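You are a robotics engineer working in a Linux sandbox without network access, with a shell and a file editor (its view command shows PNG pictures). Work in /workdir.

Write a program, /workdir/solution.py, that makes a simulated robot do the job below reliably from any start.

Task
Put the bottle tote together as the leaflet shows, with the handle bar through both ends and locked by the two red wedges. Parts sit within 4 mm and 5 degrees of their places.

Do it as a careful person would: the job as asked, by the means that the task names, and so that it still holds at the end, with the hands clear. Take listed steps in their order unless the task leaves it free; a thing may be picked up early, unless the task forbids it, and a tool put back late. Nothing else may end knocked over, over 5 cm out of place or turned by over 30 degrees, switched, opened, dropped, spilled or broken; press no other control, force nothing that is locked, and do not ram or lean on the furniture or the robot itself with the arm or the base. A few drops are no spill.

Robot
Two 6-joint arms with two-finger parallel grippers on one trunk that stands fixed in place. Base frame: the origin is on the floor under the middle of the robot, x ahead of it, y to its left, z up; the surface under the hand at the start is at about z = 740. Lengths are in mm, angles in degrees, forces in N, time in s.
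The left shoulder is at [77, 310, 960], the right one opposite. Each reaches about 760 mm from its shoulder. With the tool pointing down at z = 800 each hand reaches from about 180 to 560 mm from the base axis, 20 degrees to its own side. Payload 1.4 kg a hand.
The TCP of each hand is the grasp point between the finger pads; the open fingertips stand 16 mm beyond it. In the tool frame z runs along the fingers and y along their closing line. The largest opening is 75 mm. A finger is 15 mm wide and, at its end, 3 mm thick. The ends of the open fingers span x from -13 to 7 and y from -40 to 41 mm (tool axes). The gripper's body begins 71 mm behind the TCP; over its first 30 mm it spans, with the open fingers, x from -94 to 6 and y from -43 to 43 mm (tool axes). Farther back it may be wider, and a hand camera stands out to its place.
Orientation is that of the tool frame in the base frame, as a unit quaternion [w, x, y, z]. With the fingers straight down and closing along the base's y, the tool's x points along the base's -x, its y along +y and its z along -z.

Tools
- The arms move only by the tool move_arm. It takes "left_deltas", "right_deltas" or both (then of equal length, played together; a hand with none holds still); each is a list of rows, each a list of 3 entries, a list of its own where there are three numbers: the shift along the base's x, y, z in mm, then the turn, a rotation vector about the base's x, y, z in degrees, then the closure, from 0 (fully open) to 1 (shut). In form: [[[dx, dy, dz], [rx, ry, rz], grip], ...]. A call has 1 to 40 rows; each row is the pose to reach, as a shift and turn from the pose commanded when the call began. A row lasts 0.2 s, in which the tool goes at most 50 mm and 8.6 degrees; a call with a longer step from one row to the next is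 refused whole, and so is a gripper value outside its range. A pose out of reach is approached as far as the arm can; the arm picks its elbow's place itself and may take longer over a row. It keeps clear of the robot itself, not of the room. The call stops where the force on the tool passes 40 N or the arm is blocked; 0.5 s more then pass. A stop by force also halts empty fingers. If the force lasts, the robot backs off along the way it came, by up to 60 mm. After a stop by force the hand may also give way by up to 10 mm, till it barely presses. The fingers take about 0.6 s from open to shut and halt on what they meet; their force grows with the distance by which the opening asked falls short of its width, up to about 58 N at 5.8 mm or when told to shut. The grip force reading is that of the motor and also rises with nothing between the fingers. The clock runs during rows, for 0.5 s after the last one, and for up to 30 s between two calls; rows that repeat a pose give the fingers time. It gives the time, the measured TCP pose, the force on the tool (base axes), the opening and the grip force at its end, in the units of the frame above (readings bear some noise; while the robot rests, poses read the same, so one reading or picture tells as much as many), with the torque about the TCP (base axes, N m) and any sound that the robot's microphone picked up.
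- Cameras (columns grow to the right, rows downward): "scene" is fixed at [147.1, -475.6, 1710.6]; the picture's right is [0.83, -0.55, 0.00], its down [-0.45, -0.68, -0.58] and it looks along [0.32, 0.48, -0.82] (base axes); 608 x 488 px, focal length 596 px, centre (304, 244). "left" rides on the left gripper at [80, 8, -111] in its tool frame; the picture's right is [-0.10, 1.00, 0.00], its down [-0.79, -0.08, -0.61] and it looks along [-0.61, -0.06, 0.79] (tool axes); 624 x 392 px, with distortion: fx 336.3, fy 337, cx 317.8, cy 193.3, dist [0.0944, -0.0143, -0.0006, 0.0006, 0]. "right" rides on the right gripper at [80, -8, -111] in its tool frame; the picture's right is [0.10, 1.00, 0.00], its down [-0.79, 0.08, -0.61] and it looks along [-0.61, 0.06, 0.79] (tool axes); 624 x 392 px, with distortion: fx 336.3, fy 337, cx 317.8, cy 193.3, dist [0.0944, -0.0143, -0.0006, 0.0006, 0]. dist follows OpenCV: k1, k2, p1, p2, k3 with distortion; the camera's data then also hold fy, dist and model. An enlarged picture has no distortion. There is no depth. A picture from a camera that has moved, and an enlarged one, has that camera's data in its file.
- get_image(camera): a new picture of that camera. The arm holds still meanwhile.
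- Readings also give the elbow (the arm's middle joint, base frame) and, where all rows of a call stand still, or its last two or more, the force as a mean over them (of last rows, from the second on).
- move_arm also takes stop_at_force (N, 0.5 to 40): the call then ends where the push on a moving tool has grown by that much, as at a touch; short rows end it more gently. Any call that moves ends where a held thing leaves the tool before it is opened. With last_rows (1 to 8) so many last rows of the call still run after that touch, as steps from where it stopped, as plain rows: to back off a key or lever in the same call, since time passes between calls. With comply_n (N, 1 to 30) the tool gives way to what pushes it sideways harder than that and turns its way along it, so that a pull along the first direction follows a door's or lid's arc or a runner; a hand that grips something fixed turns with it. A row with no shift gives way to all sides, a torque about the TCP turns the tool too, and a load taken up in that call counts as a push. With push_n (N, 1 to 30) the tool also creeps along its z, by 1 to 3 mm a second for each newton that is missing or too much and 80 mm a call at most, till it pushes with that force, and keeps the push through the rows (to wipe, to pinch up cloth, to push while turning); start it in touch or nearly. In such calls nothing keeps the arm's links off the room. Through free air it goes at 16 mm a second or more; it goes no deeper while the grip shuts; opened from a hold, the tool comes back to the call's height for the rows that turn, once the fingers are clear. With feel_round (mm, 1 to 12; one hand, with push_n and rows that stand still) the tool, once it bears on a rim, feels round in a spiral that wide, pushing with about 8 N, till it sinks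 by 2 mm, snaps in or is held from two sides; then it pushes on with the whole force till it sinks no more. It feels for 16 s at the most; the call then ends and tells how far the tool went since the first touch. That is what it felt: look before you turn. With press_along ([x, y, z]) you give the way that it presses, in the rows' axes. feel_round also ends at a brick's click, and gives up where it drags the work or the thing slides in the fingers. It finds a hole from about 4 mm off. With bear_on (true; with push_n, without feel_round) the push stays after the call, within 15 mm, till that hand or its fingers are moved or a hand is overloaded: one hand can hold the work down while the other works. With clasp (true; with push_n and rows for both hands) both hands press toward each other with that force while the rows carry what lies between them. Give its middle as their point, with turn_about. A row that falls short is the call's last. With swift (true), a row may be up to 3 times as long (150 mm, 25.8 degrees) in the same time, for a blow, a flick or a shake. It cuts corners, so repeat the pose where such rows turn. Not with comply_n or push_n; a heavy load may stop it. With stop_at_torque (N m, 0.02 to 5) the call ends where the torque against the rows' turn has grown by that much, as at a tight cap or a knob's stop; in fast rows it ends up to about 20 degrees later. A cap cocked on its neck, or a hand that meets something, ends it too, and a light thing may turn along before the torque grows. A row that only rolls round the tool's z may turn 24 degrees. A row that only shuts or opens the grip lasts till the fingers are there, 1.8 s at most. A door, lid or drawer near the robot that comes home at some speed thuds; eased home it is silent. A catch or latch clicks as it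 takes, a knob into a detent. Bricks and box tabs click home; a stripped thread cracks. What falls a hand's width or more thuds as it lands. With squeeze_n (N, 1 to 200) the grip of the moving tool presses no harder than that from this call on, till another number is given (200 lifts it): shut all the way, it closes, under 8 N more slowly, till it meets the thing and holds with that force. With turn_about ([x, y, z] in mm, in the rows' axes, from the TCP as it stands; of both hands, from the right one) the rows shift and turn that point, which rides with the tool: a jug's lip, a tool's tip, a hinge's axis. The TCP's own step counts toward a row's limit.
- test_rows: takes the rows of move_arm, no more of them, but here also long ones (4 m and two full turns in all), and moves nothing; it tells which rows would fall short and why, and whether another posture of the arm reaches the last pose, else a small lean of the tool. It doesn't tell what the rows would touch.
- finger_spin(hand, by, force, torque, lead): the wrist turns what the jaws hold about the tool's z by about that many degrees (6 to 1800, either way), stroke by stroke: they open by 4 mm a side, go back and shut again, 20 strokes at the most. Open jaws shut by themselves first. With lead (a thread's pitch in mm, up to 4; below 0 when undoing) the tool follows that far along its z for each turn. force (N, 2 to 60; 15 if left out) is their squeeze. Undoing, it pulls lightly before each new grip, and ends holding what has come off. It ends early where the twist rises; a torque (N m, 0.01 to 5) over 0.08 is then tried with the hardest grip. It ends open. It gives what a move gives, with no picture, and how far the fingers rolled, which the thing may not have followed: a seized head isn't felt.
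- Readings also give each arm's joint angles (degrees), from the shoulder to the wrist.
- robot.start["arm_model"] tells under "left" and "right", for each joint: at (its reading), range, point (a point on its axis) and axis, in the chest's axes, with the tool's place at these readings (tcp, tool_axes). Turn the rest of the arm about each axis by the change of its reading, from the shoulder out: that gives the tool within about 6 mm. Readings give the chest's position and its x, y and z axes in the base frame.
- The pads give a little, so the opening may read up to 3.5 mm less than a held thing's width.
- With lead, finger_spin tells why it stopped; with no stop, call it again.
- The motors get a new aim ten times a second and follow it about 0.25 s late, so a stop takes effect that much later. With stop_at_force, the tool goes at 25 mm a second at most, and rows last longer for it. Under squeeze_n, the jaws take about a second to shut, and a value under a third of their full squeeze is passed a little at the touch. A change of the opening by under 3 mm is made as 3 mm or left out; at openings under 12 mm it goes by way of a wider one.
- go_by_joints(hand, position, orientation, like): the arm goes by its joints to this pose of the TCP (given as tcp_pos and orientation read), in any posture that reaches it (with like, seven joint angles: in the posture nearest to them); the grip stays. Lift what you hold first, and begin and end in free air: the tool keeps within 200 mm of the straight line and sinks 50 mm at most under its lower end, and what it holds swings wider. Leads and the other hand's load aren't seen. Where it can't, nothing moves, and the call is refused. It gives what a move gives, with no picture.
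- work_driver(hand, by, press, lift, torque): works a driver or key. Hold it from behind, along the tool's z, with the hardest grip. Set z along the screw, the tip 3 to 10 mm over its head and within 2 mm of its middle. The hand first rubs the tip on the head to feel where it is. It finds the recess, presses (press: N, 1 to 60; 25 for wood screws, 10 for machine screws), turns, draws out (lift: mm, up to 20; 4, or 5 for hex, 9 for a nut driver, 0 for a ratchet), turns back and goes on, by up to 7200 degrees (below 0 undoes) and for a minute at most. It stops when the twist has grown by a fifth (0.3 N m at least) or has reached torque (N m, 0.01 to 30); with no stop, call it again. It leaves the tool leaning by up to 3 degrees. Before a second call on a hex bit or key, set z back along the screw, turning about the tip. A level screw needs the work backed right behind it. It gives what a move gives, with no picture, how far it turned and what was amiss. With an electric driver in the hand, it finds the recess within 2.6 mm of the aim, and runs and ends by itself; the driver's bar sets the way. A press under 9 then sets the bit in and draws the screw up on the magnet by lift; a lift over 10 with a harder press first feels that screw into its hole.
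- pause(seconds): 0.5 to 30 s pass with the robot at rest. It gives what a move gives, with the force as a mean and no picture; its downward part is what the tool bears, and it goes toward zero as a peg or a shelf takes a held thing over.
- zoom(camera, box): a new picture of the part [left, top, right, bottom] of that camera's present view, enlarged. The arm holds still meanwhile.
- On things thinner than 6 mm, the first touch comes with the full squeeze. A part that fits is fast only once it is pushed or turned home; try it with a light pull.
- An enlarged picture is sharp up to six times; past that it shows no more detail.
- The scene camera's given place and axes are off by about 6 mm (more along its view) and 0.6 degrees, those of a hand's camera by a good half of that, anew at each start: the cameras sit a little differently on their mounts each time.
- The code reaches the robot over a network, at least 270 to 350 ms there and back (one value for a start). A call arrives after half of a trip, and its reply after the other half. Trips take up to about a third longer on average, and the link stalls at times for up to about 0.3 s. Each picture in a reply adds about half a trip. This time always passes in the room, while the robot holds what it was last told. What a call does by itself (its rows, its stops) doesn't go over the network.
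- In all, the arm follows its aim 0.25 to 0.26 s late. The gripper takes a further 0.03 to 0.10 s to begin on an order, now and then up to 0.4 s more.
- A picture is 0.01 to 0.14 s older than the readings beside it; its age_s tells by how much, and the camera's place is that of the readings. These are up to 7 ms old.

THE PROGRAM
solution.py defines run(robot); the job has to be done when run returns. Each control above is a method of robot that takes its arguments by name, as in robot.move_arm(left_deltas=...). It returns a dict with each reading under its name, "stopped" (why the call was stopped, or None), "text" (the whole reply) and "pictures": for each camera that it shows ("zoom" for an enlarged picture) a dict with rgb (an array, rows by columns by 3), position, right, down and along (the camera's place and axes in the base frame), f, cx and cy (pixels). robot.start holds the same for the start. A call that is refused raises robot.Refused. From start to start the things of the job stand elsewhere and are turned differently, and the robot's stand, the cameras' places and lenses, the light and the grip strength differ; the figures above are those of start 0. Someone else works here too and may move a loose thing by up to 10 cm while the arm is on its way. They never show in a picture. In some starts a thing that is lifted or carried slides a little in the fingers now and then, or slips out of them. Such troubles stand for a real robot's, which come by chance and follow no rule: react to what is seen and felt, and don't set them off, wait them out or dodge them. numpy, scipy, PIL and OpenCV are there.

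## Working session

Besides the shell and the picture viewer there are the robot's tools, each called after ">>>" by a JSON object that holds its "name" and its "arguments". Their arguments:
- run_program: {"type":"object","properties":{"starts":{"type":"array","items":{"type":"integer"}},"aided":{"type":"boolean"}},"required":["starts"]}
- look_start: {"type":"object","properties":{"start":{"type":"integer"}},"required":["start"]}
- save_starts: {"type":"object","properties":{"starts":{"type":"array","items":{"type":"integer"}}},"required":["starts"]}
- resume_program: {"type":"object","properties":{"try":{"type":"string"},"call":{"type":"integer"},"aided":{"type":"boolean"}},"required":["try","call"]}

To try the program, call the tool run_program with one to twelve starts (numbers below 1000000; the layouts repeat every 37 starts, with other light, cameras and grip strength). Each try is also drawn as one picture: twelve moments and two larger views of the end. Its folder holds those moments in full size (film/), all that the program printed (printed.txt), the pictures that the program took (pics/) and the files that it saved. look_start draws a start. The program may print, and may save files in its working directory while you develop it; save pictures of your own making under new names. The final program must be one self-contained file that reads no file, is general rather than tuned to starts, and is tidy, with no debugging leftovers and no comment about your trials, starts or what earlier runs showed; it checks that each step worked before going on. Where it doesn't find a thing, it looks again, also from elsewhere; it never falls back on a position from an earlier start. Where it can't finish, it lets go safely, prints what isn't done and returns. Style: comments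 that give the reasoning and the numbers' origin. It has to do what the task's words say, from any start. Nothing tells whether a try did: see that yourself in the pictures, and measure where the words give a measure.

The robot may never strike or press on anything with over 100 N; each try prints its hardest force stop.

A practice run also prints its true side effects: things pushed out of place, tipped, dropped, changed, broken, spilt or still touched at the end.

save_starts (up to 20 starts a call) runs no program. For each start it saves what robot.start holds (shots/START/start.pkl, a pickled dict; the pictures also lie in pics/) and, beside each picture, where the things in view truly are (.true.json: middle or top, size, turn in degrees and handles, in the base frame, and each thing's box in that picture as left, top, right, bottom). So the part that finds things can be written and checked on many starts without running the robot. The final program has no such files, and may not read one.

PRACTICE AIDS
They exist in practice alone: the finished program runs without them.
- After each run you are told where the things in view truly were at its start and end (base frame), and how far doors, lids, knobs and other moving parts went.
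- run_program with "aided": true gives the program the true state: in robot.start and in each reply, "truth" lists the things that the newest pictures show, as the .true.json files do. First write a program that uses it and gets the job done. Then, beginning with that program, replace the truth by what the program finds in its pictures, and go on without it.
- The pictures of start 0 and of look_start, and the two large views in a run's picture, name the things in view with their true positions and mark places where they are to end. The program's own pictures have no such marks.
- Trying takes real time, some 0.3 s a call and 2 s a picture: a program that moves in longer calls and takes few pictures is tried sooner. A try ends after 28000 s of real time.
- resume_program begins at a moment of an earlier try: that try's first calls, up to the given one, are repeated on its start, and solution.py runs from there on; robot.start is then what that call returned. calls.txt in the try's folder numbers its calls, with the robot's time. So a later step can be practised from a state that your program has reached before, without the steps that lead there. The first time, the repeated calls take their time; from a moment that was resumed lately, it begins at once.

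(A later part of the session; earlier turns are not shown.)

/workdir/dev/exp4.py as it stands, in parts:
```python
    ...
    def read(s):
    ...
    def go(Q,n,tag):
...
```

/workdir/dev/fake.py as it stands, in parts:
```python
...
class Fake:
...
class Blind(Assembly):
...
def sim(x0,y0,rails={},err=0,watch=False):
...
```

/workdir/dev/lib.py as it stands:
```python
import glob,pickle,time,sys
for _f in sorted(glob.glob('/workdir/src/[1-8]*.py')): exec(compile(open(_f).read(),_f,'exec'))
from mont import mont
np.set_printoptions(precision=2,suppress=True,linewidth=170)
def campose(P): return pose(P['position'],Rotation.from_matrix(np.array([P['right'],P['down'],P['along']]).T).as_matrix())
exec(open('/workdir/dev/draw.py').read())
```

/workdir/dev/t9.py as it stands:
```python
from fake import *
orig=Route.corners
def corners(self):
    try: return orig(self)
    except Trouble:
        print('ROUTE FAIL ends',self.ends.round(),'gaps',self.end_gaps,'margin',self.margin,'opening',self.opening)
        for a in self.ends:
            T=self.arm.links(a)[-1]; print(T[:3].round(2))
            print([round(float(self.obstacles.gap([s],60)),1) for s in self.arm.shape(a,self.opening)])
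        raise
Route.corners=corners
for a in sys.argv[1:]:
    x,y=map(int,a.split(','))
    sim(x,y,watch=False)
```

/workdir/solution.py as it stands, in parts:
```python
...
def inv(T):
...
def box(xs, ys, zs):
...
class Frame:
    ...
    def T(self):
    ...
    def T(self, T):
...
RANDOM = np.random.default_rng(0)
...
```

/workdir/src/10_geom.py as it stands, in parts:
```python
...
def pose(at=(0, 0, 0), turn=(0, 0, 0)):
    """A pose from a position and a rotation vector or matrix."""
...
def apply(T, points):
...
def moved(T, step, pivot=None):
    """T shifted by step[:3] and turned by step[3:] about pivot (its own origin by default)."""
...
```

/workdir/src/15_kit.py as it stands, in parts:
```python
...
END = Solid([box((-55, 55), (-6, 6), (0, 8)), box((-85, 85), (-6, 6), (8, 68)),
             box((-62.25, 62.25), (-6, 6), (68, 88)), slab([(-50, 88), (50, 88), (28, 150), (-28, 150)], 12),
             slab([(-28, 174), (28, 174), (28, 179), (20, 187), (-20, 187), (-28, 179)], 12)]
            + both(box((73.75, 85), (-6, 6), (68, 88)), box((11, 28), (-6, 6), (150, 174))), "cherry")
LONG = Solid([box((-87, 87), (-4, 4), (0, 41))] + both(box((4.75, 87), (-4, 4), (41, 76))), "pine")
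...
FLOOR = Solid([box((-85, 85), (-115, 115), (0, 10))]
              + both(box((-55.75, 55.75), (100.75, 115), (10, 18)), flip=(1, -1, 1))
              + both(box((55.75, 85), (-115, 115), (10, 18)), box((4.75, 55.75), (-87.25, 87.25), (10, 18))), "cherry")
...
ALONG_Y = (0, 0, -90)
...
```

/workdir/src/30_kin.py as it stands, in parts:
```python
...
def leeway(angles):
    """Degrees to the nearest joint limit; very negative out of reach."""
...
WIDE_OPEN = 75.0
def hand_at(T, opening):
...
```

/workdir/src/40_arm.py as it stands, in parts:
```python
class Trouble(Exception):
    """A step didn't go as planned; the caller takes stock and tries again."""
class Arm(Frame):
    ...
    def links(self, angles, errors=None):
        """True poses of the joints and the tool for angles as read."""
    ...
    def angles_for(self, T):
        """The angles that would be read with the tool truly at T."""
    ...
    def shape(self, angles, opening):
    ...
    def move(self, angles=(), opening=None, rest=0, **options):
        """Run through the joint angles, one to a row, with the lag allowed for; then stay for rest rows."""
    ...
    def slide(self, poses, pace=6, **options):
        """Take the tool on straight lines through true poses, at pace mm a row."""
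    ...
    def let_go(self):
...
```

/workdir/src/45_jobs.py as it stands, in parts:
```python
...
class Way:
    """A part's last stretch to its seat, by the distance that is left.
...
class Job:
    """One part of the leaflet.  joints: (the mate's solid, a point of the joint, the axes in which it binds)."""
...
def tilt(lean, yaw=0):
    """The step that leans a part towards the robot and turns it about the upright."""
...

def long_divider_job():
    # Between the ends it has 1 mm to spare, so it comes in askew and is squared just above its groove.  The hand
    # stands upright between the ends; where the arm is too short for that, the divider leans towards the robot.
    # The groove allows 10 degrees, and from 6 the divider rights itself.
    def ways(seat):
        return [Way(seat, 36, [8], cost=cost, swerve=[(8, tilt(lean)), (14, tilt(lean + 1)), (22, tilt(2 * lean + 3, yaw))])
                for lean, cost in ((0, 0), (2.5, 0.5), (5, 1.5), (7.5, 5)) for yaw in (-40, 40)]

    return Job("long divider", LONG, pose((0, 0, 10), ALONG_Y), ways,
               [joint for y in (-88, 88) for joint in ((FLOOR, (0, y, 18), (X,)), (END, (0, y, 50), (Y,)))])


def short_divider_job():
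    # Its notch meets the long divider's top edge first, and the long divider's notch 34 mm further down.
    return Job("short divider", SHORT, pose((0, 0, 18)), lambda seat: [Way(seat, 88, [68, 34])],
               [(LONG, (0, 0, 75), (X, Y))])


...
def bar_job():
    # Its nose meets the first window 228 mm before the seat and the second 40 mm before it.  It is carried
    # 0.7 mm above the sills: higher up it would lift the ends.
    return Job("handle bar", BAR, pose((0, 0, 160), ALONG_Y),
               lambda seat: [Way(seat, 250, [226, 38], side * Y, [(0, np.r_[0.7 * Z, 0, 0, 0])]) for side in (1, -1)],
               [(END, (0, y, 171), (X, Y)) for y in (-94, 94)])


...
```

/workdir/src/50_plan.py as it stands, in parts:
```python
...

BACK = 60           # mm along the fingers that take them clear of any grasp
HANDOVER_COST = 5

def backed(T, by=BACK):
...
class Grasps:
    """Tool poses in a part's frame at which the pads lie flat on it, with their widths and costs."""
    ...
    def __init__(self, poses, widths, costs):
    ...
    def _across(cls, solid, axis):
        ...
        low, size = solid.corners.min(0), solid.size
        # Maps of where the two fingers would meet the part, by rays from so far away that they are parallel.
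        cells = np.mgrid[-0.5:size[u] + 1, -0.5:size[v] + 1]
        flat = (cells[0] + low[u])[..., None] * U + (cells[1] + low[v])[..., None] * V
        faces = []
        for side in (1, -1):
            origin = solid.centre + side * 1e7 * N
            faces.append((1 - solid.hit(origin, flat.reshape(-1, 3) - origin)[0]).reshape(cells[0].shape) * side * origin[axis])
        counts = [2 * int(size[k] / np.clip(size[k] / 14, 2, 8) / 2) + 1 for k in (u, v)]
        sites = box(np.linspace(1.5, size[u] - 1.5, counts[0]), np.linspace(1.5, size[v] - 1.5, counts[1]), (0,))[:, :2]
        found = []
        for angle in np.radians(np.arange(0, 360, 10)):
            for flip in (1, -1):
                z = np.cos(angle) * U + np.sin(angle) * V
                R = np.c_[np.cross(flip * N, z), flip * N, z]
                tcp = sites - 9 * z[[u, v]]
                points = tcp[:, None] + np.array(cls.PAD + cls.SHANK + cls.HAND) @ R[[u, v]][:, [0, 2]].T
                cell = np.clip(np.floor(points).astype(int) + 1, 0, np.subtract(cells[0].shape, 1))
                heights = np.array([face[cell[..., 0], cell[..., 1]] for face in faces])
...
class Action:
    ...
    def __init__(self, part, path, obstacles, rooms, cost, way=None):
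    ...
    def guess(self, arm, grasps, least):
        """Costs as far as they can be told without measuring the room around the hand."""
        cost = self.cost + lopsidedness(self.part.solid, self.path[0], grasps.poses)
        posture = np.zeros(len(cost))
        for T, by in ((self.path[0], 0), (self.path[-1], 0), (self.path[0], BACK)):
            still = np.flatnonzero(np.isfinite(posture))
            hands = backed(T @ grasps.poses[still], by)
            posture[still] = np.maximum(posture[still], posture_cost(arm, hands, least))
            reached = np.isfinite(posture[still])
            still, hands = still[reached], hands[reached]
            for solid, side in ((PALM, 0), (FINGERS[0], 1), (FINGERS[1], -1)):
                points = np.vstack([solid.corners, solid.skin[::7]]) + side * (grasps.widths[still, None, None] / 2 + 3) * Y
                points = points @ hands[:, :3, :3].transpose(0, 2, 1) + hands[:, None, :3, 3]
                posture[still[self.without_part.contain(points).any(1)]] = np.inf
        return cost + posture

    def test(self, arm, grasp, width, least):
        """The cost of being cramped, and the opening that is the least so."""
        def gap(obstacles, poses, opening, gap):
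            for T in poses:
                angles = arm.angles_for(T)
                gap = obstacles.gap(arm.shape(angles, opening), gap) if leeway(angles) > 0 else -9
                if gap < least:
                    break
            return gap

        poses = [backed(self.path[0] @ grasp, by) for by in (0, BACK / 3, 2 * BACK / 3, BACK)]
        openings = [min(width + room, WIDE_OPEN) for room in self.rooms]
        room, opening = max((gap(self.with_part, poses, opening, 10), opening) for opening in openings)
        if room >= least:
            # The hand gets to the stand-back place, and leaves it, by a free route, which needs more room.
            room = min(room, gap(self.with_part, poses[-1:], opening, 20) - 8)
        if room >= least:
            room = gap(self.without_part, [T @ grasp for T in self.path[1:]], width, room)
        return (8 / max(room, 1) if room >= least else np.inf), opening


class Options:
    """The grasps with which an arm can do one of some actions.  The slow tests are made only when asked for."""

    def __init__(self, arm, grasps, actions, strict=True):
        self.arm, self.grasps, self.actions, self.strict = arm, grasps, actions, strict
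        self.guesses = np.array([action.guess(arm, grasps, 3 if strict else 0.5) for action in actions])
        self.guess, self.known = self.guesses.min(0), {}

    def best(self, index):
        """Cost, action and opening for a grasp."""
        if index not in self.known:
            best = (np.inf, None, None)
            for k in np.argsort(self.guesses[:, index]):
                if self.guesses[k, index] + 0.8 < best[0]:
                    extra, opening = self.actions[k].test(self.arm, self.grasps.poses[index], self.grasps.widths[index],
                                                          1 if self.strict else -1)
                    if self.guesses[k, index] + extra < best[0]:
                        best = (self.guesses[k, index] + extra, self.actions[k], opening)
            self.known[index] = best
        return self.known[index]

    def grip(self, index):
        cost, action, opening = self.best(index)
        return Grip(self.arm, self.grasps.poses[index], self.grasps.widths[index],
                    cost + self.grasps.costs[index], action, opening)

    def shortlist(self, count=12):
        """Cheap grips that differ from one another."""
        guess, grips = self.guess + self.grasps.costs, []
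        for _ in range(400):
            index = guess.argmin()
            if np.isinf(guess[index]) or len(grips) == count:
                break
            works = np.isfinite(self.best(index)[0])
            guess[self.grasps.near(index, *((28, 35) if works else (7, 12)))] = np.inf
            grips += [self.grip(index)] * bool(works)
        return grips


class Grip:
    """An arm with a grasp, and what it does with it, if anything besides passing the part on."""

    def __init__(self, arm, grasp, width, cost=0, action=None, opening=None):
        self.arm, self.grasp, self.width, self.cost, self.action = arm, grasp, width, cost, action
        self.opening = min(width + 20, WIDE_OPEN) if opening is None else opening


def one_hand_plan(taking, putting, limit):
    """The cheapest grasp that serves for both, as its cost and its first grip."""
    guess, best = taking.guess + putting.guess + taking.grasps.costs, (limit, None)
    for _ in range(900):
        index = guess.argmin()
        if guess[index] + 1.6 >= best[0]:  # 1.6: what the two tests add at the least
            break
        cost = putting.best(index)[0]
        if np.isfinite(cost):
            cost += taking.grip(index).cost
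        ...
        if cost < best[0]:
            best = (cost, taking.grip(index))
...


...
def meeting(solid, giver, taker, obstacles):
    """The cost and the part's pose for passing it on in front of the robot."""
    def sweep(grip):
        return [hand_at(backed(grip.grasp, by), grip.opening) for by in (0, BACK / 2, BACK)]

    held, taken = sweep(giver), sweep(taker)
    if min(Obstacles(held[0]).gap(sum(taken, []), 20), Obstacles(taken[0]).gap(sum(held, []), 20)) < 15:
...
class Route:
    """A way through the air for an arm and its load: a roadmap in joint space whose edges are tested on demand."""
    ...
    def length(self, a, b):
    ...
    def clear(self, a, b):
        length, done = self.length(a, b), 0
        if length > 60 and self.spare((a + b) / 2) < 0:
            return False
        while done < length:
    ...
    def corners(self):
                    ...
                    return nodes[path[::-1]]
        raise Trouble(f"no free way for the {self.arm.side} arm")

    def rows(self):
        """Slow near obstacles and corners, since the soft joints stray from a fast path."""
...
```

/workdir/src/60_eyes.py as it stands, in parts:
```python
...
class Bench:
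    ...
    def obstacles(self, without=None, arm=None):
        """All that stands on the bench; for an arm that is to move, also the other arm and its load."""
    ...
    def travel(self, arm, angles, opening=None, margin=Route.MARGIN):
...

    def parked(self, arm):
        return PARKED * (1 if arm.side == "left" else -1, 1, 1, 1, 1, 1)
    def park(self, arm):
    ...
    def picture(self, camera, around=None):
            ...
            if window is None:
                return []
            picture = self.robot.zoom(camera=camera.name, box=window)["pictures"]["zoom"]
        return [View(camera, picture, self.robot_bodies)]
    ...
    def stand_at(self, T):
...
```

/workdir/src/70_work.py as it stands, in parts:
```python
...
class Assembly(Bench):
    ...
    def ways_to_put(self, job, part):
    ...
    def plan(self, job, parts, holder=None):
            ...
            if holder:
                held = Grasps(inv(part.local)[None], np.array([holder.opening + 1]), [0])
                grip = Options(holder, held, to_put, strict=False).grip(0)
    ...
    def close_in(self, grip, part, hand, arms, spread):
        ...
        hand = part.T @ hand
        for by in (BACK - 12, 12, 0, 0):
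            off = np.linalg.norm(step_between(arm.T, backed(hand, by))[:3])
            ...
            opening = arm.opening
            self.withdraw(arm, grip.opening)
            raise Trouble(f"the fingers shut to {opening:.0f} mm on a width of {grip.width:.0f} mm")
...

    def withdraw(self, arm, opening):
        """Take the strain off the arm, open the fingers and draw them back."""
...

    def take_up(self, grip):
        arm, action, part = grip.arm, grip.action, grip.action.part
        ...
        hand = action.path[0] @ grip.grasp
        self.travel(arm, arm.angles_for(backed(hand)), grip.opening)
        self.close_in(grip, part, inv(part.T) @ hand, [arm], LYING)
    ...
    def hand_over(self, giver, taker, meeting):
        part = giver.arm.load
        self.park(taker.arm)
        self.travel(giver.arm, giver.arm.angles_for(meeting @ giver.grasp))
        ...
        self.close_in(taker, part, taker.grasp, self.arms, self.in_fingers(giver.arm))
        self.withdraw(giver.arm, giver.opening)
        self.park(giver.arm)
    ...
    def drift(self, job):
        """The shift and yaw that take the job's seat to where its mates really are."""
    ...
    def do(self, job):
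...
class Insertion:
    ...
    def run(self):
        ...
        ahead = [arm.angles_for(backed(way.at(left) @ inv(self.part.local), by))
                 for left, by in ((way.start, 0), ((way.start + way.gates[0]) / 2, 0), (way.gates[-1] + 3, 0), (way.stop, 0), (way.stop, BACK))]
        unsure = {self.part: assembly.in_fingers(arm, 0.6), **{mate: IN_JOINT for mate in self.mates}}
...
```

```bash
cd /workdir && cat > dev/t11.py <<'EOF'
from fake import *
x0,y0,j=map(int,sys.argv[1:4])
r=Fake(); a=Blind(r); a.stand_at(pose((-x0,-y0,-755)))
for job in a.jobs[:j]:
    job.part=[p for p in a.parts if p.solid is job.solid and p not in a.seated][0]; job.part.T=job.seats[0]
job=a.jobs[j]; part=[p for p in a.parts if p.solid is job.solid and p not in a.seated][0]
G=Grasps.of(job.solid); acts=a.ways_to_put(job,part)
for arm in a.arms:
    o=Options(arm,G,acts); rows=[]
    for k,act in enumerate(acts[:len(acts)//2]):
        idx=np.flatnonzero(np.isfinite(o.guesses[k])&(G.widths<21))
        for i in RANDOM.permutation(idx)[:150]:
            g=G.poses[i]; W=act.path[0]@g
            def gp(ob,T,op):
                an=arm.angles_for(T)
                return min(ob.gap(arm.shape(an,op),20),20) if leeway(an)>0 else -9
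            A=[gp(act.with_part,backed(W,by),G.widths[i]+16) for by in (0,20,40,60)]; B=[gp(act.without_part,T@g,G.widths[i]) for T in act.path[1:]]
            rows.append((-min(A[:3]+B),k,i,W[:3,3].round(),W[:3,2].round(2),W[:3,0].round(1),np.round(A),np.round(B),o.guesses[k,i].round(1),G.costs[i].round(1)))
    print(arm.side,len(rows))
    for r_ in sorted(rows,key=lambda r:r[0])[:8]: print(*r_[1:])
EOF
python3 dev/t11.py 525 0 2; python3 dev/t11.py 525 50 6
```

```text
left 192
6 2793 [-11.  53.  93.] [ 0.13 -0.17 -0.98] [ 0.   1.  -0.2] [3. 8. 8. 9.] [10. 11. 11.  5.  6.] 7.1 1.8
4 2793 [-7. 53. 93.] [ 0.09 -0.17 -0.98] [ 0.   1.  -0.2] [3. 8. 8. 9.] [10. 11.  7.  2.  4.] 4.9 1.8
6 2794 [-11.  44.  93.] [ 0.13 -0.17 -0.98] [ 0.   1.  -0.2] [ 1. 10. 15. 15.] [ 9. 14. 14. 11. 11.] 6.9 1.8
7 2794 [-11.  44.  93.] [ 0.13 -0.17 -0.98] [ 0.   1.  -0.2] [ 1. 10. 15. 15.] [ 9. 14.  6. 19. 19.] 6.9 1.8
5 2793 [-7. 53. 93.] [ 0.09 -0.17 -0.98] [ 0.   1.  -0.2] [3. 8. 8. 9.] [10. 11.  0. 12. 12.] 4.9 1.8
6 2795 [-11.  36.  93.] [ 0.13 -0.17 -0.98] [ 0.   1.  -0.2] [-0.  9. 20. 20.] [ 8. 13. 10. 15. 17.] 6.9 1.8
7 2795 [-11.  36.  93.] [ 0.13 -0.17 -0.98] [ 0.   1.  -0.2] [-0.  9. 20. 20.] [ 8. 13. 12. 19. 19.] 6.9 1.8
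7 2793 [-11.  53.  93.] [ 0.13 -0.17 -0.98] [ 0.   1.  -0.2] [3. 8. 8. 9.] [10. 11. -0. 19. 19.] 7.1 1.8
right 205
7 3408 [-11. -53.  93.] [ 0.13  0.17 -0.98] [ 0.  -1.  -0.2] [3. 8. 8. 9.] [10. 11. 11.  5.  6.] 7.0 1.8
5 3408 [ -7. -53.  93.] [ 0.09  0.17 -0.98] [ 0.  -1.  -0.2] [3. 8. 8. 9.] [10. 11.  7.  2.  4.] 4.8 1.8
6 3407 [-11. -44.  93.] [ 0.13  0.17 -0.98] [ 0.  -1.  -0.2] [ 1. 10. 15. 15.] [ 9. 14.  6. 19. 19.] 6.8 1.8
7 3407 [-11. -44.  93.] [ 0.13  0.17 -0.98] [ 0.  -1.  -0.2] [ 1. 10. 15. 15.] [ 9. 14. 14. 11. 11.] 6.8 1.8
4 3408 [ -7. -53.  93.] [ 0.09  0.17 -0.98] [ 0.  -1.  -0.2] [3. 8. 8. 9.] [10. 11.  0. 12. 12.] 4.8 1.8
6 3406 [-11. -36.  93.] [ 0.13  0.17 -0.98] [ 0.  -1.  -0.2] [-0.  9. 20. 20.] [ 8. 13. 12. 19. 19.] 6.8 1.8
7 3406 [-11. -36.  93.] [ 0.13  0.17 -0.98] [ 0.  -1.  -0.2] [-0.  9. 20. 20.] [ 8. 13. 10. 15. 17.] 6.8 1.8
6 3408 [-11. -53.  93.] [ 0.13  0.17 -0.98] [ 0.  -1.  -0.2] [3. 8. 8. 9.] [10. 11. -0. 19. 19.] 7.0 1.8
left 9
0 3753 [ -0.  64. 184.] [ 0.   -0.94 -0.34] [-0.   0.3 -0.9] [-5. -4. -5.  5.] [-2.  4.  9. -5. -5. -4. -4. -4. -3.  2.  9.] 2.7 0.8
0 3738 [ -0.  64. 182.] [ 0.   -0.94 -0.34] [-0.   0.3 -0.9] [-5. -3. -3.  5.] [-3.  2.  9. -6. -5. -4. -4. -4. -5. -0.  7.] 2.7 0.8
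1 4113 [  0. -96. 181.] [ 0.   -0.77 -0.64] [-0.   0.6 -0.8] [-5. -3.  1.  5.] [ -3. -12.  -4.  13.  18.   9.  -3.  -6.  -4.  16.  20.] 3.5 0.5
1 4081 [  0. -96. 179.] [ 0.   -0.77 -0.64] [-0.   0.6 -0.8] [-5. -4. -0.  4.] [ -5. -12.  -5.  13.  18.   8.  -3.  -5.  -3.  15.  20.] 3.5 0.2
1 4145 [  0. -96. 183.] [ 0.   -0.77 -0.64] [-0.   0.6 -0.8] [-5. -4.  3.  7.] [ -5. -13.  -3.  13.  20.  11.  -1.  -4.  -4.  16.  20.] 3.7 0.5
1 4048 [  0. -96. 177.] [ 0.   -0.77 -0.64] [-0.   0.6 -0.8] [-5. -6. -2.  3.] [ -6. -13.  -5.  13.  18.   8.  -3.  -5.  -3.  16.  20.] 3.4 0.2
1 4044 [  0. -64. 177.] [ 0.   -0.77 -0.64] [-0.   0.6 -0.8] [-12. -14.   3.  15.] [-12.   4.  20.  13.   3.  -4.  -3.   2.  20.  20.  20.] 4.1 0.2
1 4015 [  0. -96. 176.] [ 0.   -0.77 -0.64] [-0.   0.6 -0.8] [-5. -5. -3.  2.] [ -8. -15.  -3.  13.  18.   8.  -4.  -5.  -3.  16.  20.] 3.4 0.2
right 67
0 9581 [  0.  -7. 187.] [-0.    0.77 -0.64] [ 0.  -0.6 -0.8] [ 8.  8. 12. 20.] [19.  7. -3. -3.  5. 20. 20. 20. 20. 20. 20.] 1.4 1.8
0 9481 [  0. -15. 179.] [-0.    0.77 -0.64] [ 0.  -0.6 -0.8] [ 8.  8.  8. 17.] [11. -2. -3. -3. 13. 20. 20. 20. 20. 20. 20.] 1.4 0.2
0 9450 [  0. -31. 177.] [-0.    0.77 -0.64] [ 0.  -0.6 -0.8] [ 8.  8.  8. 13.] [ 1. -3. -3.  6. 20. 20. 20. 20. 20. 20. 20.] 2.5 0.2
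0 9583 [  0. -23. 187.] [-0.    0.77 -0.64] [ 0.  -0.6 -0.8] [ 8.  8. 13. 20.] [10. -1. -3. -2. 20. 20. 20. 20. 20. 20. 20.] 2.6 1.8
0 9580 [ -0.   1. 187.] [-0.    0.77 -0.64] [ 0.  -0.6 -0.8] [ 7.  8. 11. 20.] [20. 11. -1. -3. -2. 19. 20. 20. 20. 20. 20.] 2.2 1.8
0 9447 [  0.  -7. 177.] [-0.    0.77 -0.64] [ 0.  -0.6 -0.8] [ 7.  8.  8. 16.] [12.  1. -3. -3.  5. 20. 20. 20. 20. 20. 20.] 0.9 0.2
0 9483 [  0. -31. 179.] [-0.    0.77 -0.64] [ 0.  -0.6 -0.8] [ 8.  8.  8. 14.] [ 2. -4. -3.  6. 20. 20. 20. 20. 20. 20. 20.] 2.7 0.2
0 9480 [  0.  -7. 179.] [-0.    0.77 -0.64] [ 0.  -0.6 -0.8] [ 8.  8.  8. 17.] [14.  3. -4. -3.  5. 20. 20. 20. 20. 20. 20.] 1.0 0.2
```

```bash
cd /workdir && python3 - <<'EOF'
p='src/50_plan.py'; s=open(p).read()
s=s.replace("""BACK = 60           # mm along the fingers that take them clear of any grasp
""","""BACK = 60           # mm along the fingers at which the open hand stands ready, if its reach allows
""")
s=s.replace("""        counts = [2 * int(size[k] / np.clip(size[k] / 14, 2, 8) / 2) + 1 for k in (u, v)]
        sites = box(np.linspace(1.5, size[u] - 1.5, counts[0]), np.linspace(1.5, size[v] - 1.5, counts[1]), (0,))[:, :2]
""","""        # Sites for the fingertips, closer together towards the part's edges, where room is short.
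        even = [np.linspace(-1, 1, 2 * int(size[k] / np.clip(size[k] / 14, 2, 8) / 2) + 1) for k in (u, v)]
        sites = box(*(1.3 * t - 0.3 * t ** 3 for t in even), (0,))[:, :2] * (size[[u, v]] / 2 - 1.5) + size[[u, v]] / 2
""")
s=s.replace("(self.path[-1], 0), (self.path[0], BACK)):","(self.path[-1], 0), (self.path[0], BACK / 2)):")
old=s[s.index("    def test(self, arm, grasp, width, least):"):s.index("class Options:")]
new='''    def test(self, arm, grasp, width, least):
        """The cost of being cramped, with the opening and the distance to stand back that are the least so."""
        def gap(obstacles, T, opening):
            angles = arm.angles_for(T)
            return obstacles.gap(arm.shape(angles, opening), 18) if leeway(angles) > 0 else -9

        best = (-9, 0, 0, 0)
        for opening in (min(width + room, WIDE_OPEN) for room in self.rooms):
            room = 10
            for back in BACK * np.arange(6) / 4:
                here = gap(self.with_part, backed(self.path[0] @ grasp, back), opening)
                room = min(room, here)
                if room < max(least, best[0]):
                    break
                # The hand gets to where it stands back, and leaves it, by a free route, which needs more room.
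                if back >= BACK / 2:
                    best = max(best, (min(room, here - 7), -abs(back - BACK), opening, back))
        room = best[0]
        for T in self.path[1:]:
            room = min(room, gap(self.without_part, T @ grasp, width)) if room >= least else room
        return (8 / max(room, 1) if room >= least else np.inf), *best[2:]


'''
s=s.replace(old,new)
old=s[s.index("    def best(self, index):"):s.index("    def shortlist(self, count=12):")]
new='''    def grip(self, index):
        """The cheapest grip with a grasp; its cost is endless if none will do."""
        if index not in self.known:
            grasp, width = self.grasps.poses[index], self.grasps.widths[index]
            best = Grip(self.arm, grasp, width, np.inf)
            for k in np.argsort(self.guesses[:, index]):
                if self.guesses[k, index] + 0.8 < best.cost:  # 0.8: what a test adds at the least
                    extra, *clearances = self.actions[k].test(self.arm, grasp, width, 1 if self.strict else -1)
                    if self.guesses[k, index] + extra < best.cost:
                        best = Grip(self.arm, grasp, width, self.guesses[k, index] + extra, self.actions[k], *clearances)
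            self.known[index] = best
        return self.known[index]

'''
s=s.replace(old,new)
s=s.replace("""        self.guesses = np.array([action.guess(arm, grasps, 3 if strict else 0.5) for action in actions])
""","""        # A grasp that is both taken and put with counts twice, so each bears half of its cost.
        self.guesses = np.array([action.guess(arm, grasps, 3 if strict else 0.5) for action in actions]) + grasps.costs / 2
""")
s=s.replace("""        guess, grips = self.guess + self.grasps.costs, []
""","""        guess, grips = self.guess.copy(), []
""")
s=s.replace("works = np.isfinite(self.best(index)[0])","works = np.isfinite(self.grip(index).cost)")
s=s.replace("""    def __init__(self, arm, grasp, width, cost=0, action=None, opening=None):
        self.arm, self.grasp, self.width, self.cost, self.action = arm, grasp, width, cost, action
        self.opening = min(width + 20, WIDE_OPEN) if opening is None else opening
""","""    def __init__(self, arm, grasp, width, cost=0, action=None, opening=None, back=BACK):
        self.arm, self.grasp, self.width, self.cost, self.action = arm, grasp, width, cost, action
        self.opening, self.back = min(width + 20, WIDE_OPEN) if opening is None else opening, back
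""")
s=s.replace("taking.guess + putting.guess + taking.grasps.costs, (limit, None)","taking.guess + putting.guess, (limit, None)")
s=s.replace("cost = putting.best(index)[0]","cost = putting.grip(index).cost")
s=s.replace("""        return [hand_at(backed(grip.grasp, by), grip.opening) for by in (0, BACK / 2, BACK)]""","""        return [hand_at(backed(grip.grasp, by), grip.width + 20) for by in (0, BACK / 2, BACK)]""")
s=s.replace("""    def sweep(grip):
        return [hand_at(backed(grip.grasp, by), grip.width + 20) for by in (0, BACK / 2, BACK)]
""","""    def sweep(grip):
        return [hand_at(backed(grip.grasp, by), grip.opening) for by in (0, BACK / 2, BACK)]

    giver, taker = giver.in_the_air(), taker.in_the_air()""").replace("taker.in_the_air()\n    held","taker.in_the_air()\n    held")
s=s.replace("""        self.opening, self.back = min(width + 20, WIDE_OPEN) if opening is None else opening, back
""","""        self.opening, self.back = min(width + 20, WIDE_OPEN) if opening is None else opening, back

    def in_the_air(self):
        return Grip(self.arm, self.grasp, self.width)
""")
open(p,'w').write(s)

p='src/45_jobs.py'; s=open(p).read()
old=s[s.index("def long_divider_job():"):s.index("def short_divider_job():")]
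new='''def long_divider_job():
    # Between the ends it has 1 mm to spare, so it comes in askew and is squared just above its groove.  The hand
    # stands upright between the ends; where the arm is too short for that, the divider leans towards the robot
    # by as much as the play allows at the depth where it is let go.
    def ways(seat):
        return [Way(seat, 36, [8], swerve=[(8, tilt(lean)), (14, tilt(lean + 1)), (22, tilt(1.5 * lean + 4, yaw))],
                    stop=stop, cost=cost)
                for lean, stop, cost in ((0, 0, 0), (3, 0, 0.5), (6, 1, 2), (9, 3, 4), (12, 4, 7)) for yaw in (-40, 40)]

    return Job("long divider", LONG, pose((0, 0, 10), ALONG_Y), ways,
               [joint for y in (-88, 88) for joint in ((FLOOR, (0, y, 18), (X,)), (END, (0, y, 50), (Y,)))])


'''
s=s.replace(old,new)
s=s.replace("""               lambda seat: [Way(seat, 250, [226, 38], side * Y, [(0, np.r_[0.7 * Z, 0, 0, 0])]) for side in (1, -1)],
""","""               lambda seat: [Way(seat, 245, [226, 38], side * Y, [(0, tilt(lean) + np.r_[0.7 * Z, 0, 0, 0])],
                                 pivot=(0, 0, 11), cost=lean) for side in (1, -1) for lean in (0, 2)],
""")
open(p,'w').write(s)

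p='src/70_work.py'; s=open(p).read()
s=s.replace("for by in (BACK - 12, 12, 0, 0):","for by in (grip.back - 8, 12, 0, 0):")
s=s.replace("self.withdraw(arm, grip.opening)","self.withdraw(grip)")
s=s.replace("self.withdraw(giver.arm, giver.opening)","self.withdraw(giver)")
old=s[s.index("    def withdraw(self, arm, opening):"):s.index("    def take_up(self, grip):")]
new='''    def withdraw(self, grip, right_by=np.zeros(3)):
        """Take the strain off the arm, open the fingers and draw them back.

        right_by: the way that the barely open fingertips go first, to stand a leaning part upright."""
        arm = grip.arm
        if arm.load:
            arm.let_go()
        arm.lag = np.zeros(6)
        arm.move([arm.angles], rest=1)
        if np.linalg.norm(right_by) > 3:
            arm.move(opening=grip.width + 7, rest=2)
            # Swinging about the wrist takes no more reach.
            wrist = arm.links(arm.angles)[3][:3, 3]
            lever = arm.T[:3, 3] - wrist
            arm.slide([moved(arm.T, np.r_[0, 0, 0, np.degrees(np.cross(lever, right_by) / (lever @ lever))], wrist)], pace=3, rest=2)
        arm.move(opening=grip.opening, rest=2)
        clear = next((by for by in np.arange(grip.back, 0, -8) if leeway(arm.angles_for(backed(arm.T, by))) > 0), 0)
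        arm.slide([backed(arm.T, clear)], pace=8, rest=1)

'''
s=s.replace(old,new)
s=s.replace("self.travel(arm, arm.angles_for(backed(hand)), grip.opening)","self.travel(arm, arm.angles_for(backed(hand, grip.back)), grip.opening)")
s=s.replace("""        part = giver.arm.load
        self.park(taker.arm)""","""        part, giver, taker = giver.arm.load, giver.in_the_air(), taker.in_the_air()
        self.park(taker.arm)""")
s=s.replace("""            raise
        self.withdraw(grip)
""","""            raise
        seat, across = self.drift(job) @ way.seat, arm.T[:3, 1]
        pinched = apply(inv(part.local), 10 * Z)
        self.withdraw(grip, across * (across @ (apply(seat, pinched) - apply(part.T, pinched))))
""")
s=s.replace("(way.stop, 0), (way.stop, BACK))]","(way.stop, 0), (way.stop, BACK))]")
open(p,'w').write(s)
EOF
sed -n '/^def meeting/,/^def relay/p' src/50_plan.py | head -12
(python3 dev/t9.py 475,0 475,50 475,100 > /tmp/a.txt 2>&1 &  python3 dev/t9.py 525,0 525,50 525,100 > /tmp/b.txt 2>&1; wait); cat /tmp/a.txt /tmp/b.txt | grep -v -e wedge -e short -e ' end ' | cut -c1-150
```

```text
def meeting(solid, giver, taker, obstacles):
    """The cost and the part's pose for passing it on in front of the robot."""
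    def sweep(grip):
        return [hand_at(backed(grip.grasp, by), grip.opening) for by in (0, BACK / 2, BACK)]

    giver, taker = giver.in_the_air(), taker.in_the_air()
    held, taken = sweep(giver), sweep(taker)
    if min(Obstacles(held[0]).gap(sum(taken, []), 20), Obstacles(taken[0]).gap(sum(held, []), 20)) < 15:
        return np.inf, None
    # Clear of the trunk's platform, and no higher than the hands can point down.
    places = box((290, 350, 410), (-120, -40, 40, 120), (900, 970, 1040))
    poses = np.tile(np.eye(4), (len(places), len(MEETING_TURNS), 1, 1))
475 0
Traceback (most recent call last):
  File "/workdir/dev/t9.py", line 14, in <module>
    sim(x,y,watch=False)
    ~~~^^^^^^^^^^^^^^^^^
  File "/workdir/dev/fake.py", line 41, in sim
    try: a.do(job)
         ~~~~^^^^^
  File "/workdir/src/70_work.py", line 196, in do
    plan = self.plan(job, [holder.load], holder)
  File "/workdir/dev/fake.py", line 29, in plan
    t=time.time(); p=super().plan(job,parts,holder)
                     ~~~~~~~~~~~~^^^^^^^^^^^^^^^^^^
  File "/workdir/src/70_work.py", line 55, in plan
    grip = Options(holder, held, to_put, strict=False).grip(0)
           ~~~~~~~^^^^^^^^^^^^^^^^^^^^^^^^^^^^^^^^^^^^
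  File "/workdir/src/50_plan.py", line 133, in __init__
    self.guesses = np.array([action.guess(arm, grasps, 3 if strict else 0.5) for action in actions]) + grasps.costs / 2
                                                                                                       ~~~~~~~~~~~~~^~~
TypeError: unsupported operand type(s) for /: 'list' and 'int'
525 0
Traceback (most recent call last):
  File "/workdir/dev/t9.py", line 14, in <module>
    sim(x,y,watch=False)
    ~~~^^^^^^^^^^^^^^^^^
  File "/workdir/dev/fake.py", line 41, in sim
    try: a.do(job)
         ~~~~^^^^^
  File "/workdir/src/70_work.py", line 196, in do
    plan = self.plan(job, [holder.load], holder)
  File "/workdir/dev/fake.py", line 29, in plan
    t=time.time(); p=super().plan(job,parts,holder)
                     ~~~~~~~~~~~~^^^^^^^^^^^^^^^^^^
  File "/workdir/src/70_work.py", line 55, in plan
    grip = Options(holder, held, to_put, strict=False).grip(0)
           ~~~~~~~^^^^^^^^^^^^^^^^^^^^^^^^^^^^^^^^^^^^
  File "/workdir/src/50_plan.py", line 133, in __init__
    self.guesses = np.array([action.guess(arm, grasps, 3 if strict else 0.5) for action in actions]) + grasps.costs / 2
                                                                                                       ~~~~~~~~~~~~~^~~
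TypeError: unsupported operand type(s) for /: 'list' and 'int'
```

```bash
cd /workdir && sed -i 's/np.array(\[holder.opening + 1\]), \[0\])/np.array([holder.opening + 1]), np.zeros(1))/' src/70_work.py
(python3 dev/t9.py 475,0 475,50 475,100 > /tmp/a.txt 2>&1 &  python3 dev/t9.py 525,0 525,50 525,100 > /tmp/b.txt 2>&1; wait); cat /tmp/a.txt /tmp/b.txt | grep -v -e wedge -e short -e ' end ' | cut -c1-150
```

```text
475 0
   long divider take right long divider cost 2.8 act 0.0 at [43.  0. 81.] z [ 0.  0. -1.] x [ 1. -0.  0.] open 30 t 2.5
   long divider put  right long divider cost 3.7 act 0.5 at [43.  0. 81.] z [ 0. -0. -1.] x [ 1. -0.  0.] open 25 t 0.9
ROUTE FAIL ends [[  3.  42. -18.  66.  -0. -87.]
 [ 39.  50. -34.  67.  -5. -92.]] gaps [17.  15.3] margin 18 opening 8.000000000230045
[[  -0.     -1.      0.     30.  ]
 [  -1.      0.     -0.   -322.82]
 [   0.     -0.     -1.    115.78]]
[59.8, 59.8, 60.0, 56.3, 60.0, 60.0]
[[  0.64  -0.76   0.15  15.28]
 [ -0.77  -0.64  -0.   -32.8 ]
 [  0.1   -0.11  -0.99 129.96]]
[19.7, 18.8, 14.5, 50.9, 60.0, 55.8]
TROUBLE no free way for the right arm
   rail take right rail 2 cost 2.7 act 0.0 at [-15.   0.  42.] z [-0.64 -0.   -0.77] x [ 0.8  0.  -0.6] open 32 t 3.0
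   rail put  right rail 2 cost 6.3 act 3.0 at [-15.   0.  42.] z [-0.64 -0.   -0.77] x [ 0.8 -0.  -0.6] open 27 t 0.8
   rail take right rail 1 cost 2.3 act 0.0 at [-16.   0.  45.] z [-0.5  -0.   -0.87] x [ 0.9  0.  -0.5] open 32 t 3.0
   rail put  right rail 1 cost 1.7 act 0.0 at [-16.  -0.  45.] z [-0.5  -0.   -0.87] x [ 0.9 -0.  -0.5] open 27 t 1.0
   handle bar take right bar cost 9.2 act 4.0 at [115.   0.  20.] z [-0.17 -0.   -0.98] x [-1.   0.   0.2] open 42 t 10.5
   handle bar put  right bar cost 5.5 act 0.0 at [115.   0.  20.] z [-0.17  0.   -0.98] x [-1.  -0.   0.2] open 37 t 1.2
calls 126 rows 1187 time 30
475 50
   long divider take right long divider cost 3.3 act 0.0 at [61.  0. 81.] z [ 0.  0. -1.] x [ 1. -0.  0.] open 30 t 2.6
   long divider put  right long divider cost 6.4 act 2.0 at [61. -0. 81.] z [ 0.  0. -1.] x [1. 0. 0.] open 25 t 0.8
   rail take right rail 1 cost 4.8 act 0.0 at [117.   0.  32.] z [-0.34 -0.   -0.94] x [-0.9  0.   0.3] open 32 t 3.1
   rail put  right rail 1 cost 5.6 act 0.0 at [117.   0.  32.] z [-0.34 -0.   -0.94] x [-0.9 -0.   0.3] open 27 t 0.7
   rail take right rail 2 cost 2.2 act 0.0 at [-16.   0.  45.] z [-0.5  -0.   -0.87] x [ 0.9  0.  -0.5] open 32 t 2.2
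   rail put  right rail 2 cost 1.7 act 0.0 at [-16.  -0.  45.] z [-0.5   0.   -0.87] x [ 0.9 -0.  -0.5] open 27 t 1.0
   handle bar take right bar cost 7.9 act 3.0 at [115.   0.  20.] z [-0.17 -0.   -0.98] x [-1.   0.   0.2] open 42 t 9.1
   handle bar put  right bar cost 5.8 act 0.0 at [115.   0.  20.] z [-0.17 -0.   -0.98] x [-1.  -0.   0.2] open 37 t 1.3
calls 135 rows 1264 time 28
475 100
   long divider take right long divider cost 3.4 act 0.0 at [44.  0. 83.] z [-0.17 -0.   -0.98] x [ 1.   0.  -0.2] open 30 t 1.5
   long divider put  right long divider cost 8.6 act 4.0 at [44. -0. 83.] z [-0.17  0.   -0.98] x [ 1.  -0.  -0.2] open 25 t 0.8
   rail take left rail 1 cost 3.2 act 0.0 at [25.  0. 44.] z [ 0.64  0.   -0.77] x [-0.8  0.  -0.6] open 32 t 2.3
   rail put  left rail 1 cost 2.9 act 0.0 at [25.  0. 44.] z [ 0.64  0.   -0.77] x [-0.8 -0.  -0.6] open 27 t 0.8
   rail take right rail 2 cost 2.2 act 0.0 at [-16.   0.  45.] z [-0.5  -0.   -0.87] x [ 0.9  0.  -0.5] open 32 t 1.8
   rail put  right rail 2 cost 1.9 act 0.0 at [-16.   0.  45.] z [-0.5  -0.   -0.87] x [ 0.9  0.  -0.5] open 27 t 0.9
   handle bar take right bar cost 8.3 act 3.0 at [119.   0.  20.] z [-0.64 -0.   -0.77] x [ 0.8  0.  -0.6] open 42 t 8.2
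   handle bar put  right bar cost 5.6 act 0.0 at [119.   0.  20.] z [-0.64  0.   -0.77] x [ 0.8  0.  -0.6] open 37 t 1.2
calls 135 rows 1290 time 25
525 0
   long divider take right long divider cost 3.5 act 0.0 at [52.  0. 81.] z [ 0.  0. -1.] x [ 1. -0.  0.] open 30 t 2.1
   long divider put  right long divider cost 7.5 act 4.0 at [52.  0. 81.] z [ 0. -0. -1.] x [1. 0. 0.] open 25 t 0.7
   rail take right rail 1 cost 6.0 act 0.0 at [119.   0.  27.] z [-0.64 -0.   -0.77] x [-0.8  0.   0.6] open 32 t 2.8
   rail put  right rail 1 cost 9.5 act 3.0 at [119.   0.  27.] z [-0.64 -0.   -0.77] x [-0.8 -0.   0.6] open 27 t 0.9
   rail take right rail 2 cost 2.3 act 0.0 at [-16.   0.  45.] z [-0.5  -0.   -0.87] x [ 0.9  0.  -0.5] open 32 t 2.2
   rail put  right rail 2 cost 1.7 act 0.0 at [-16.  -0.  45.] z [-0.5   0.   -0.87] x [ 0.9  0.  -0.5] open 27 t 1.0
   handle bar take right bar cost 6.3 act 4.0 at [ 0.  0. 15.] z [ 0.  0. -1.] x [-1.  0. -0.] open 42 t 8.0
   handle bar pass left bar cost 7.0 act 0.0 at [120.   2.  11.] z [-0.77 -0.64 -0.  ] x [-0.6  0.8  0. ] open 38 t 4.9
   handle bar put  left bar cost 6.4 act 0.0 at [120.   2.  11.] z [-0.77 -0.64  0.  ] x [-0.6  0.8  0. ] open 39 t 1.3
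calls 144 rows 1399 time 30
525 50
   long divider take right long divider cost 3.5 act 0.0 at [44.  0. 81.] z [-0.17 -0.   -0.98] x [ 1.   0.  -0.2] open 30 t 1.8
   long divider put  right long divider cost 10.1 act 7.0 at [44.  0. 81.] z [-0.17 -0.   -0.98] x [ 1.   0.  -0.2] open 25 t 1.4
   rail take right rail 1 cost 6.1 act 0.0 at [120.   0.  33.] z [-0.77 -0.   -0.64] x [-0.6  0.   0.8] open 32 t 2.7
   rail put  right rail 1 cost 7.6 act 1.0 at [120.  -0.  33.] z [-0.77  0.   -0.64] x [-0.6 -0.   0.8] open 20 t 0.5
   rail take right rail 2 cost 2.2 act 0.0 at [-16.   0.  45.] z [-0.5  -0.   -0.87] x [ 0.9  0.  -0.5] open 32 t 2.2
   rail put  right rail 2 cost 2.1 act 0.0 at [-16.   0.  45.] z [-0.5   0.   -0.87] x [ 0.9 -0.  -0.5] open 27 t 1.0
   handle bar take right bar cost 6.3 act 4.0 at [ 0.  0. 15.] z [ 0.  0. -1.] x [-1.  0. -0.] open 42 t 7.7
   handle bar pass left bar cost 8.0 act 0.0 at [119.  -1.  11.] z [-0.64 -0.77 -0.  ] x [-0.8  0.6  0. ] open 38 t 4.8
   handle bar put  left bar cost 7.4 act 0.0 at [119.  -1.  11.] z [-0.64 -0.77 -0.  ] x [-0.8  0.6  0. ] open 39 t 1.4
calls 143 rows 1335 time 30
525 100
TROUBLE there is no grasp that gets the long divider to its place
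   rail take right rail 1 cost 5.6 act 0.0 at [120.   0.  33.] z [-0.77 -0.   -0.64] x [-0.6  0.   0.8] open 32 t 2.7
   rail put  right rail 1 cost 8.3 act 1.0 at [120.   0.  33.] z [-0.77 -0.   -0.64] x [-0.6  0.   0.8] open 20 t 0.6
   rail take right rail 2 cost 2.6 act 0.0 at [-25.   0.  44.] z [-0.64 -0.   -0.77] x [ 0.8  0.  -0.6] open 32 t 2.0
   rail put  right rail 2 cost 3.1 act 0.0 at [-25.  -0.  44.] z [-0.64  0.   -0.77] x [ 0.8  0.  -0.6] open 27 t 1.0
   handle bar take right bar cost 12.4 act 2.0 at [126.  -0.  11.] z [-0.87  0.5   0.  ] x [ 0.5  0.9 -0. ] open 33 t 8.0
   handle bar put  right bar cost 6.0 act 0.0 at [126.  -0.  11.] z [-0.87  0.5   0.  ] x [ 0.5  0.9 -0. ] open 39 t 1.3
calls 120 rows 1069 time 23
```

```bash
cd /workdir && python3 - <<'EOF'
p='src/45_jobs.py'; s=open(p).read()
old=s[s.index("    def ways(seat):\n        return [Way(seat, 36"):s.index('    return Job("long divider"')]
new='''    def way(seat, lean, yaw, **terms):
        askew = tilt(1.5 * lean + 4, yaw)
        return Way(seat, 84, [8], **terms, swerve=[(8, tilt(lean)), (14, tilt(lean + 1)), (22, askew), (34, askew),
                                                   (84, askew - np.r_[100 * X, 0, 0, 0])])

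    def ways(seat):
        return [way(seat, lean, yaw, stop=stop, cost=cost) for yaw in (-40, 40)
                for lean, stop, cost in ((0, 0, 0), (3, 0, 0.5), (6, 1, 2.5), (9, 3, 6), (12, 4, 11))]

'''
s=s.replace(old,new)
open(p,'w').write(s)
p='src/60_eyes.py'; s=open(p).read()
old=s[s.index("        arm.lag = np.zeros(6)\n        arm.move(Route("):s.index("    def parked(self, arm):")]
new='''        obstacles = self.obstacles(arm=arm)
        for share in (1, 0.7, 0.45):
            rows = Route(arm, angles, widest, obstacles, share * margin).rows()
            if rows:
                arm.lag = np.zeros(6)
                return arm.move(rows, opening, rest=2)
        raise Trouble(f"there is no free way for the {arm.side} arm")

'''
s=s.replace(old,new)
open(p,'w').write(s)
p='src/50_plan.py'; s=open(p).read()
s=s.replace('''        raise Trouble(f"no free way for the {self.arm.side} arm")
''','''        return []
''')
s=s.replace("""            length, done = self.length(a, b), 0
            while done < length:
                room =""","""            length, done = self.length(a, b) + 1e-6, 0
            while done < length:
                room =""")
open(p,'w').write(s)
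EOF
cat > dev/t9.py <<'EOF'
from fake import *
orig=Route.corners
def corners(self):
    r=orig(self)
    if not len(r):
        print('ROUTE FAIL ends',self.ends.round().tolist(),'gaps',self.end_gaps,'margin',self.margin,'opening',self.opening)
    return r
Route.corners=corners
if __name__=='__main__':
  for a in sys.argv[1:]:
    x,y=map(int,a.split(','))
    sim(x,y,watch=False)
EOF
python3 dev/t10.py 525 100 2
```

```text
6759
take left finite 0 tested 0 n 0 t 0.1
take right finite 1085 tested 12 n 12 t 0.1
    cost 1.6 act 0.0 at [  30. -293.   60.] z [-0.    0.17 -0.98] x [-0.   1.   0.2] open 30 ang [  4.  60. -35.  64.  10.  94.]
    cost 1.6 act 0.0 at [  30. -296.   59.] z [-0.    0.5  -0.87] x [ 0.  -0.9 -0.5] open 30 ang [  7.  59. -35.  62.  30. -82.]
    cost 1.7 act 0.0 at [  30. -262.   53.] z [-0.    0.5  -0.87] x [ 0.  -0.9 -0.5] open 30 ang [ 11.  60. -35.  60.  29. -78.]
    cost 1.9 act 0.0 at [  30. -261.   66.] z [-0.    0.34 -0.94] x [-0.   0.9  0.3] open 30 ang [  5.  60. -33.  62.  20.  95.]
    cost 3.6 act 0.0 at [  30. -266.   75.] z [-0.    0.94 -0.34] x [ 0.  -0.3 -0.9] open 30 ang [ -1.  64. -33.  62.  70. -93.]
put left finite 378 tested 50 n 4 t 0.9
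    cost 15.8 act 11.0 at [-16.  44.  89.] z [ 0.2  -0.17 -0.96] x [ 0.   1.  -0.2] open 24 ang [-22.  40.  -8.  43.  -5.  68.]
    cost 15.9 act 11.0 at [-16.  44.  89.] z [ 0.2  -0.17 -0.96] x [ 0.   1.  -0.2] open 24 ang [-22.  40.  -8.  43.  -5.  68.]
    cost 5.4 act 0.0 at [  0. -73.  82.] z [ 0.   -0.34 -0.94] x [ 0.  -0.9  0.3] open 24 ang [ -21.   57.  -31.   57.  -19. -112.]
    cost 5.5 act 0.0 at [  0. -73.  82.] z [ 0.   -0.34 -0.94] x [ 0.  -0.9  0.3] open 24 ang [ -21.   57.  -31.   57.  -19. -112.]
put right finite 52 tested 24 n 0 t 0.2
```

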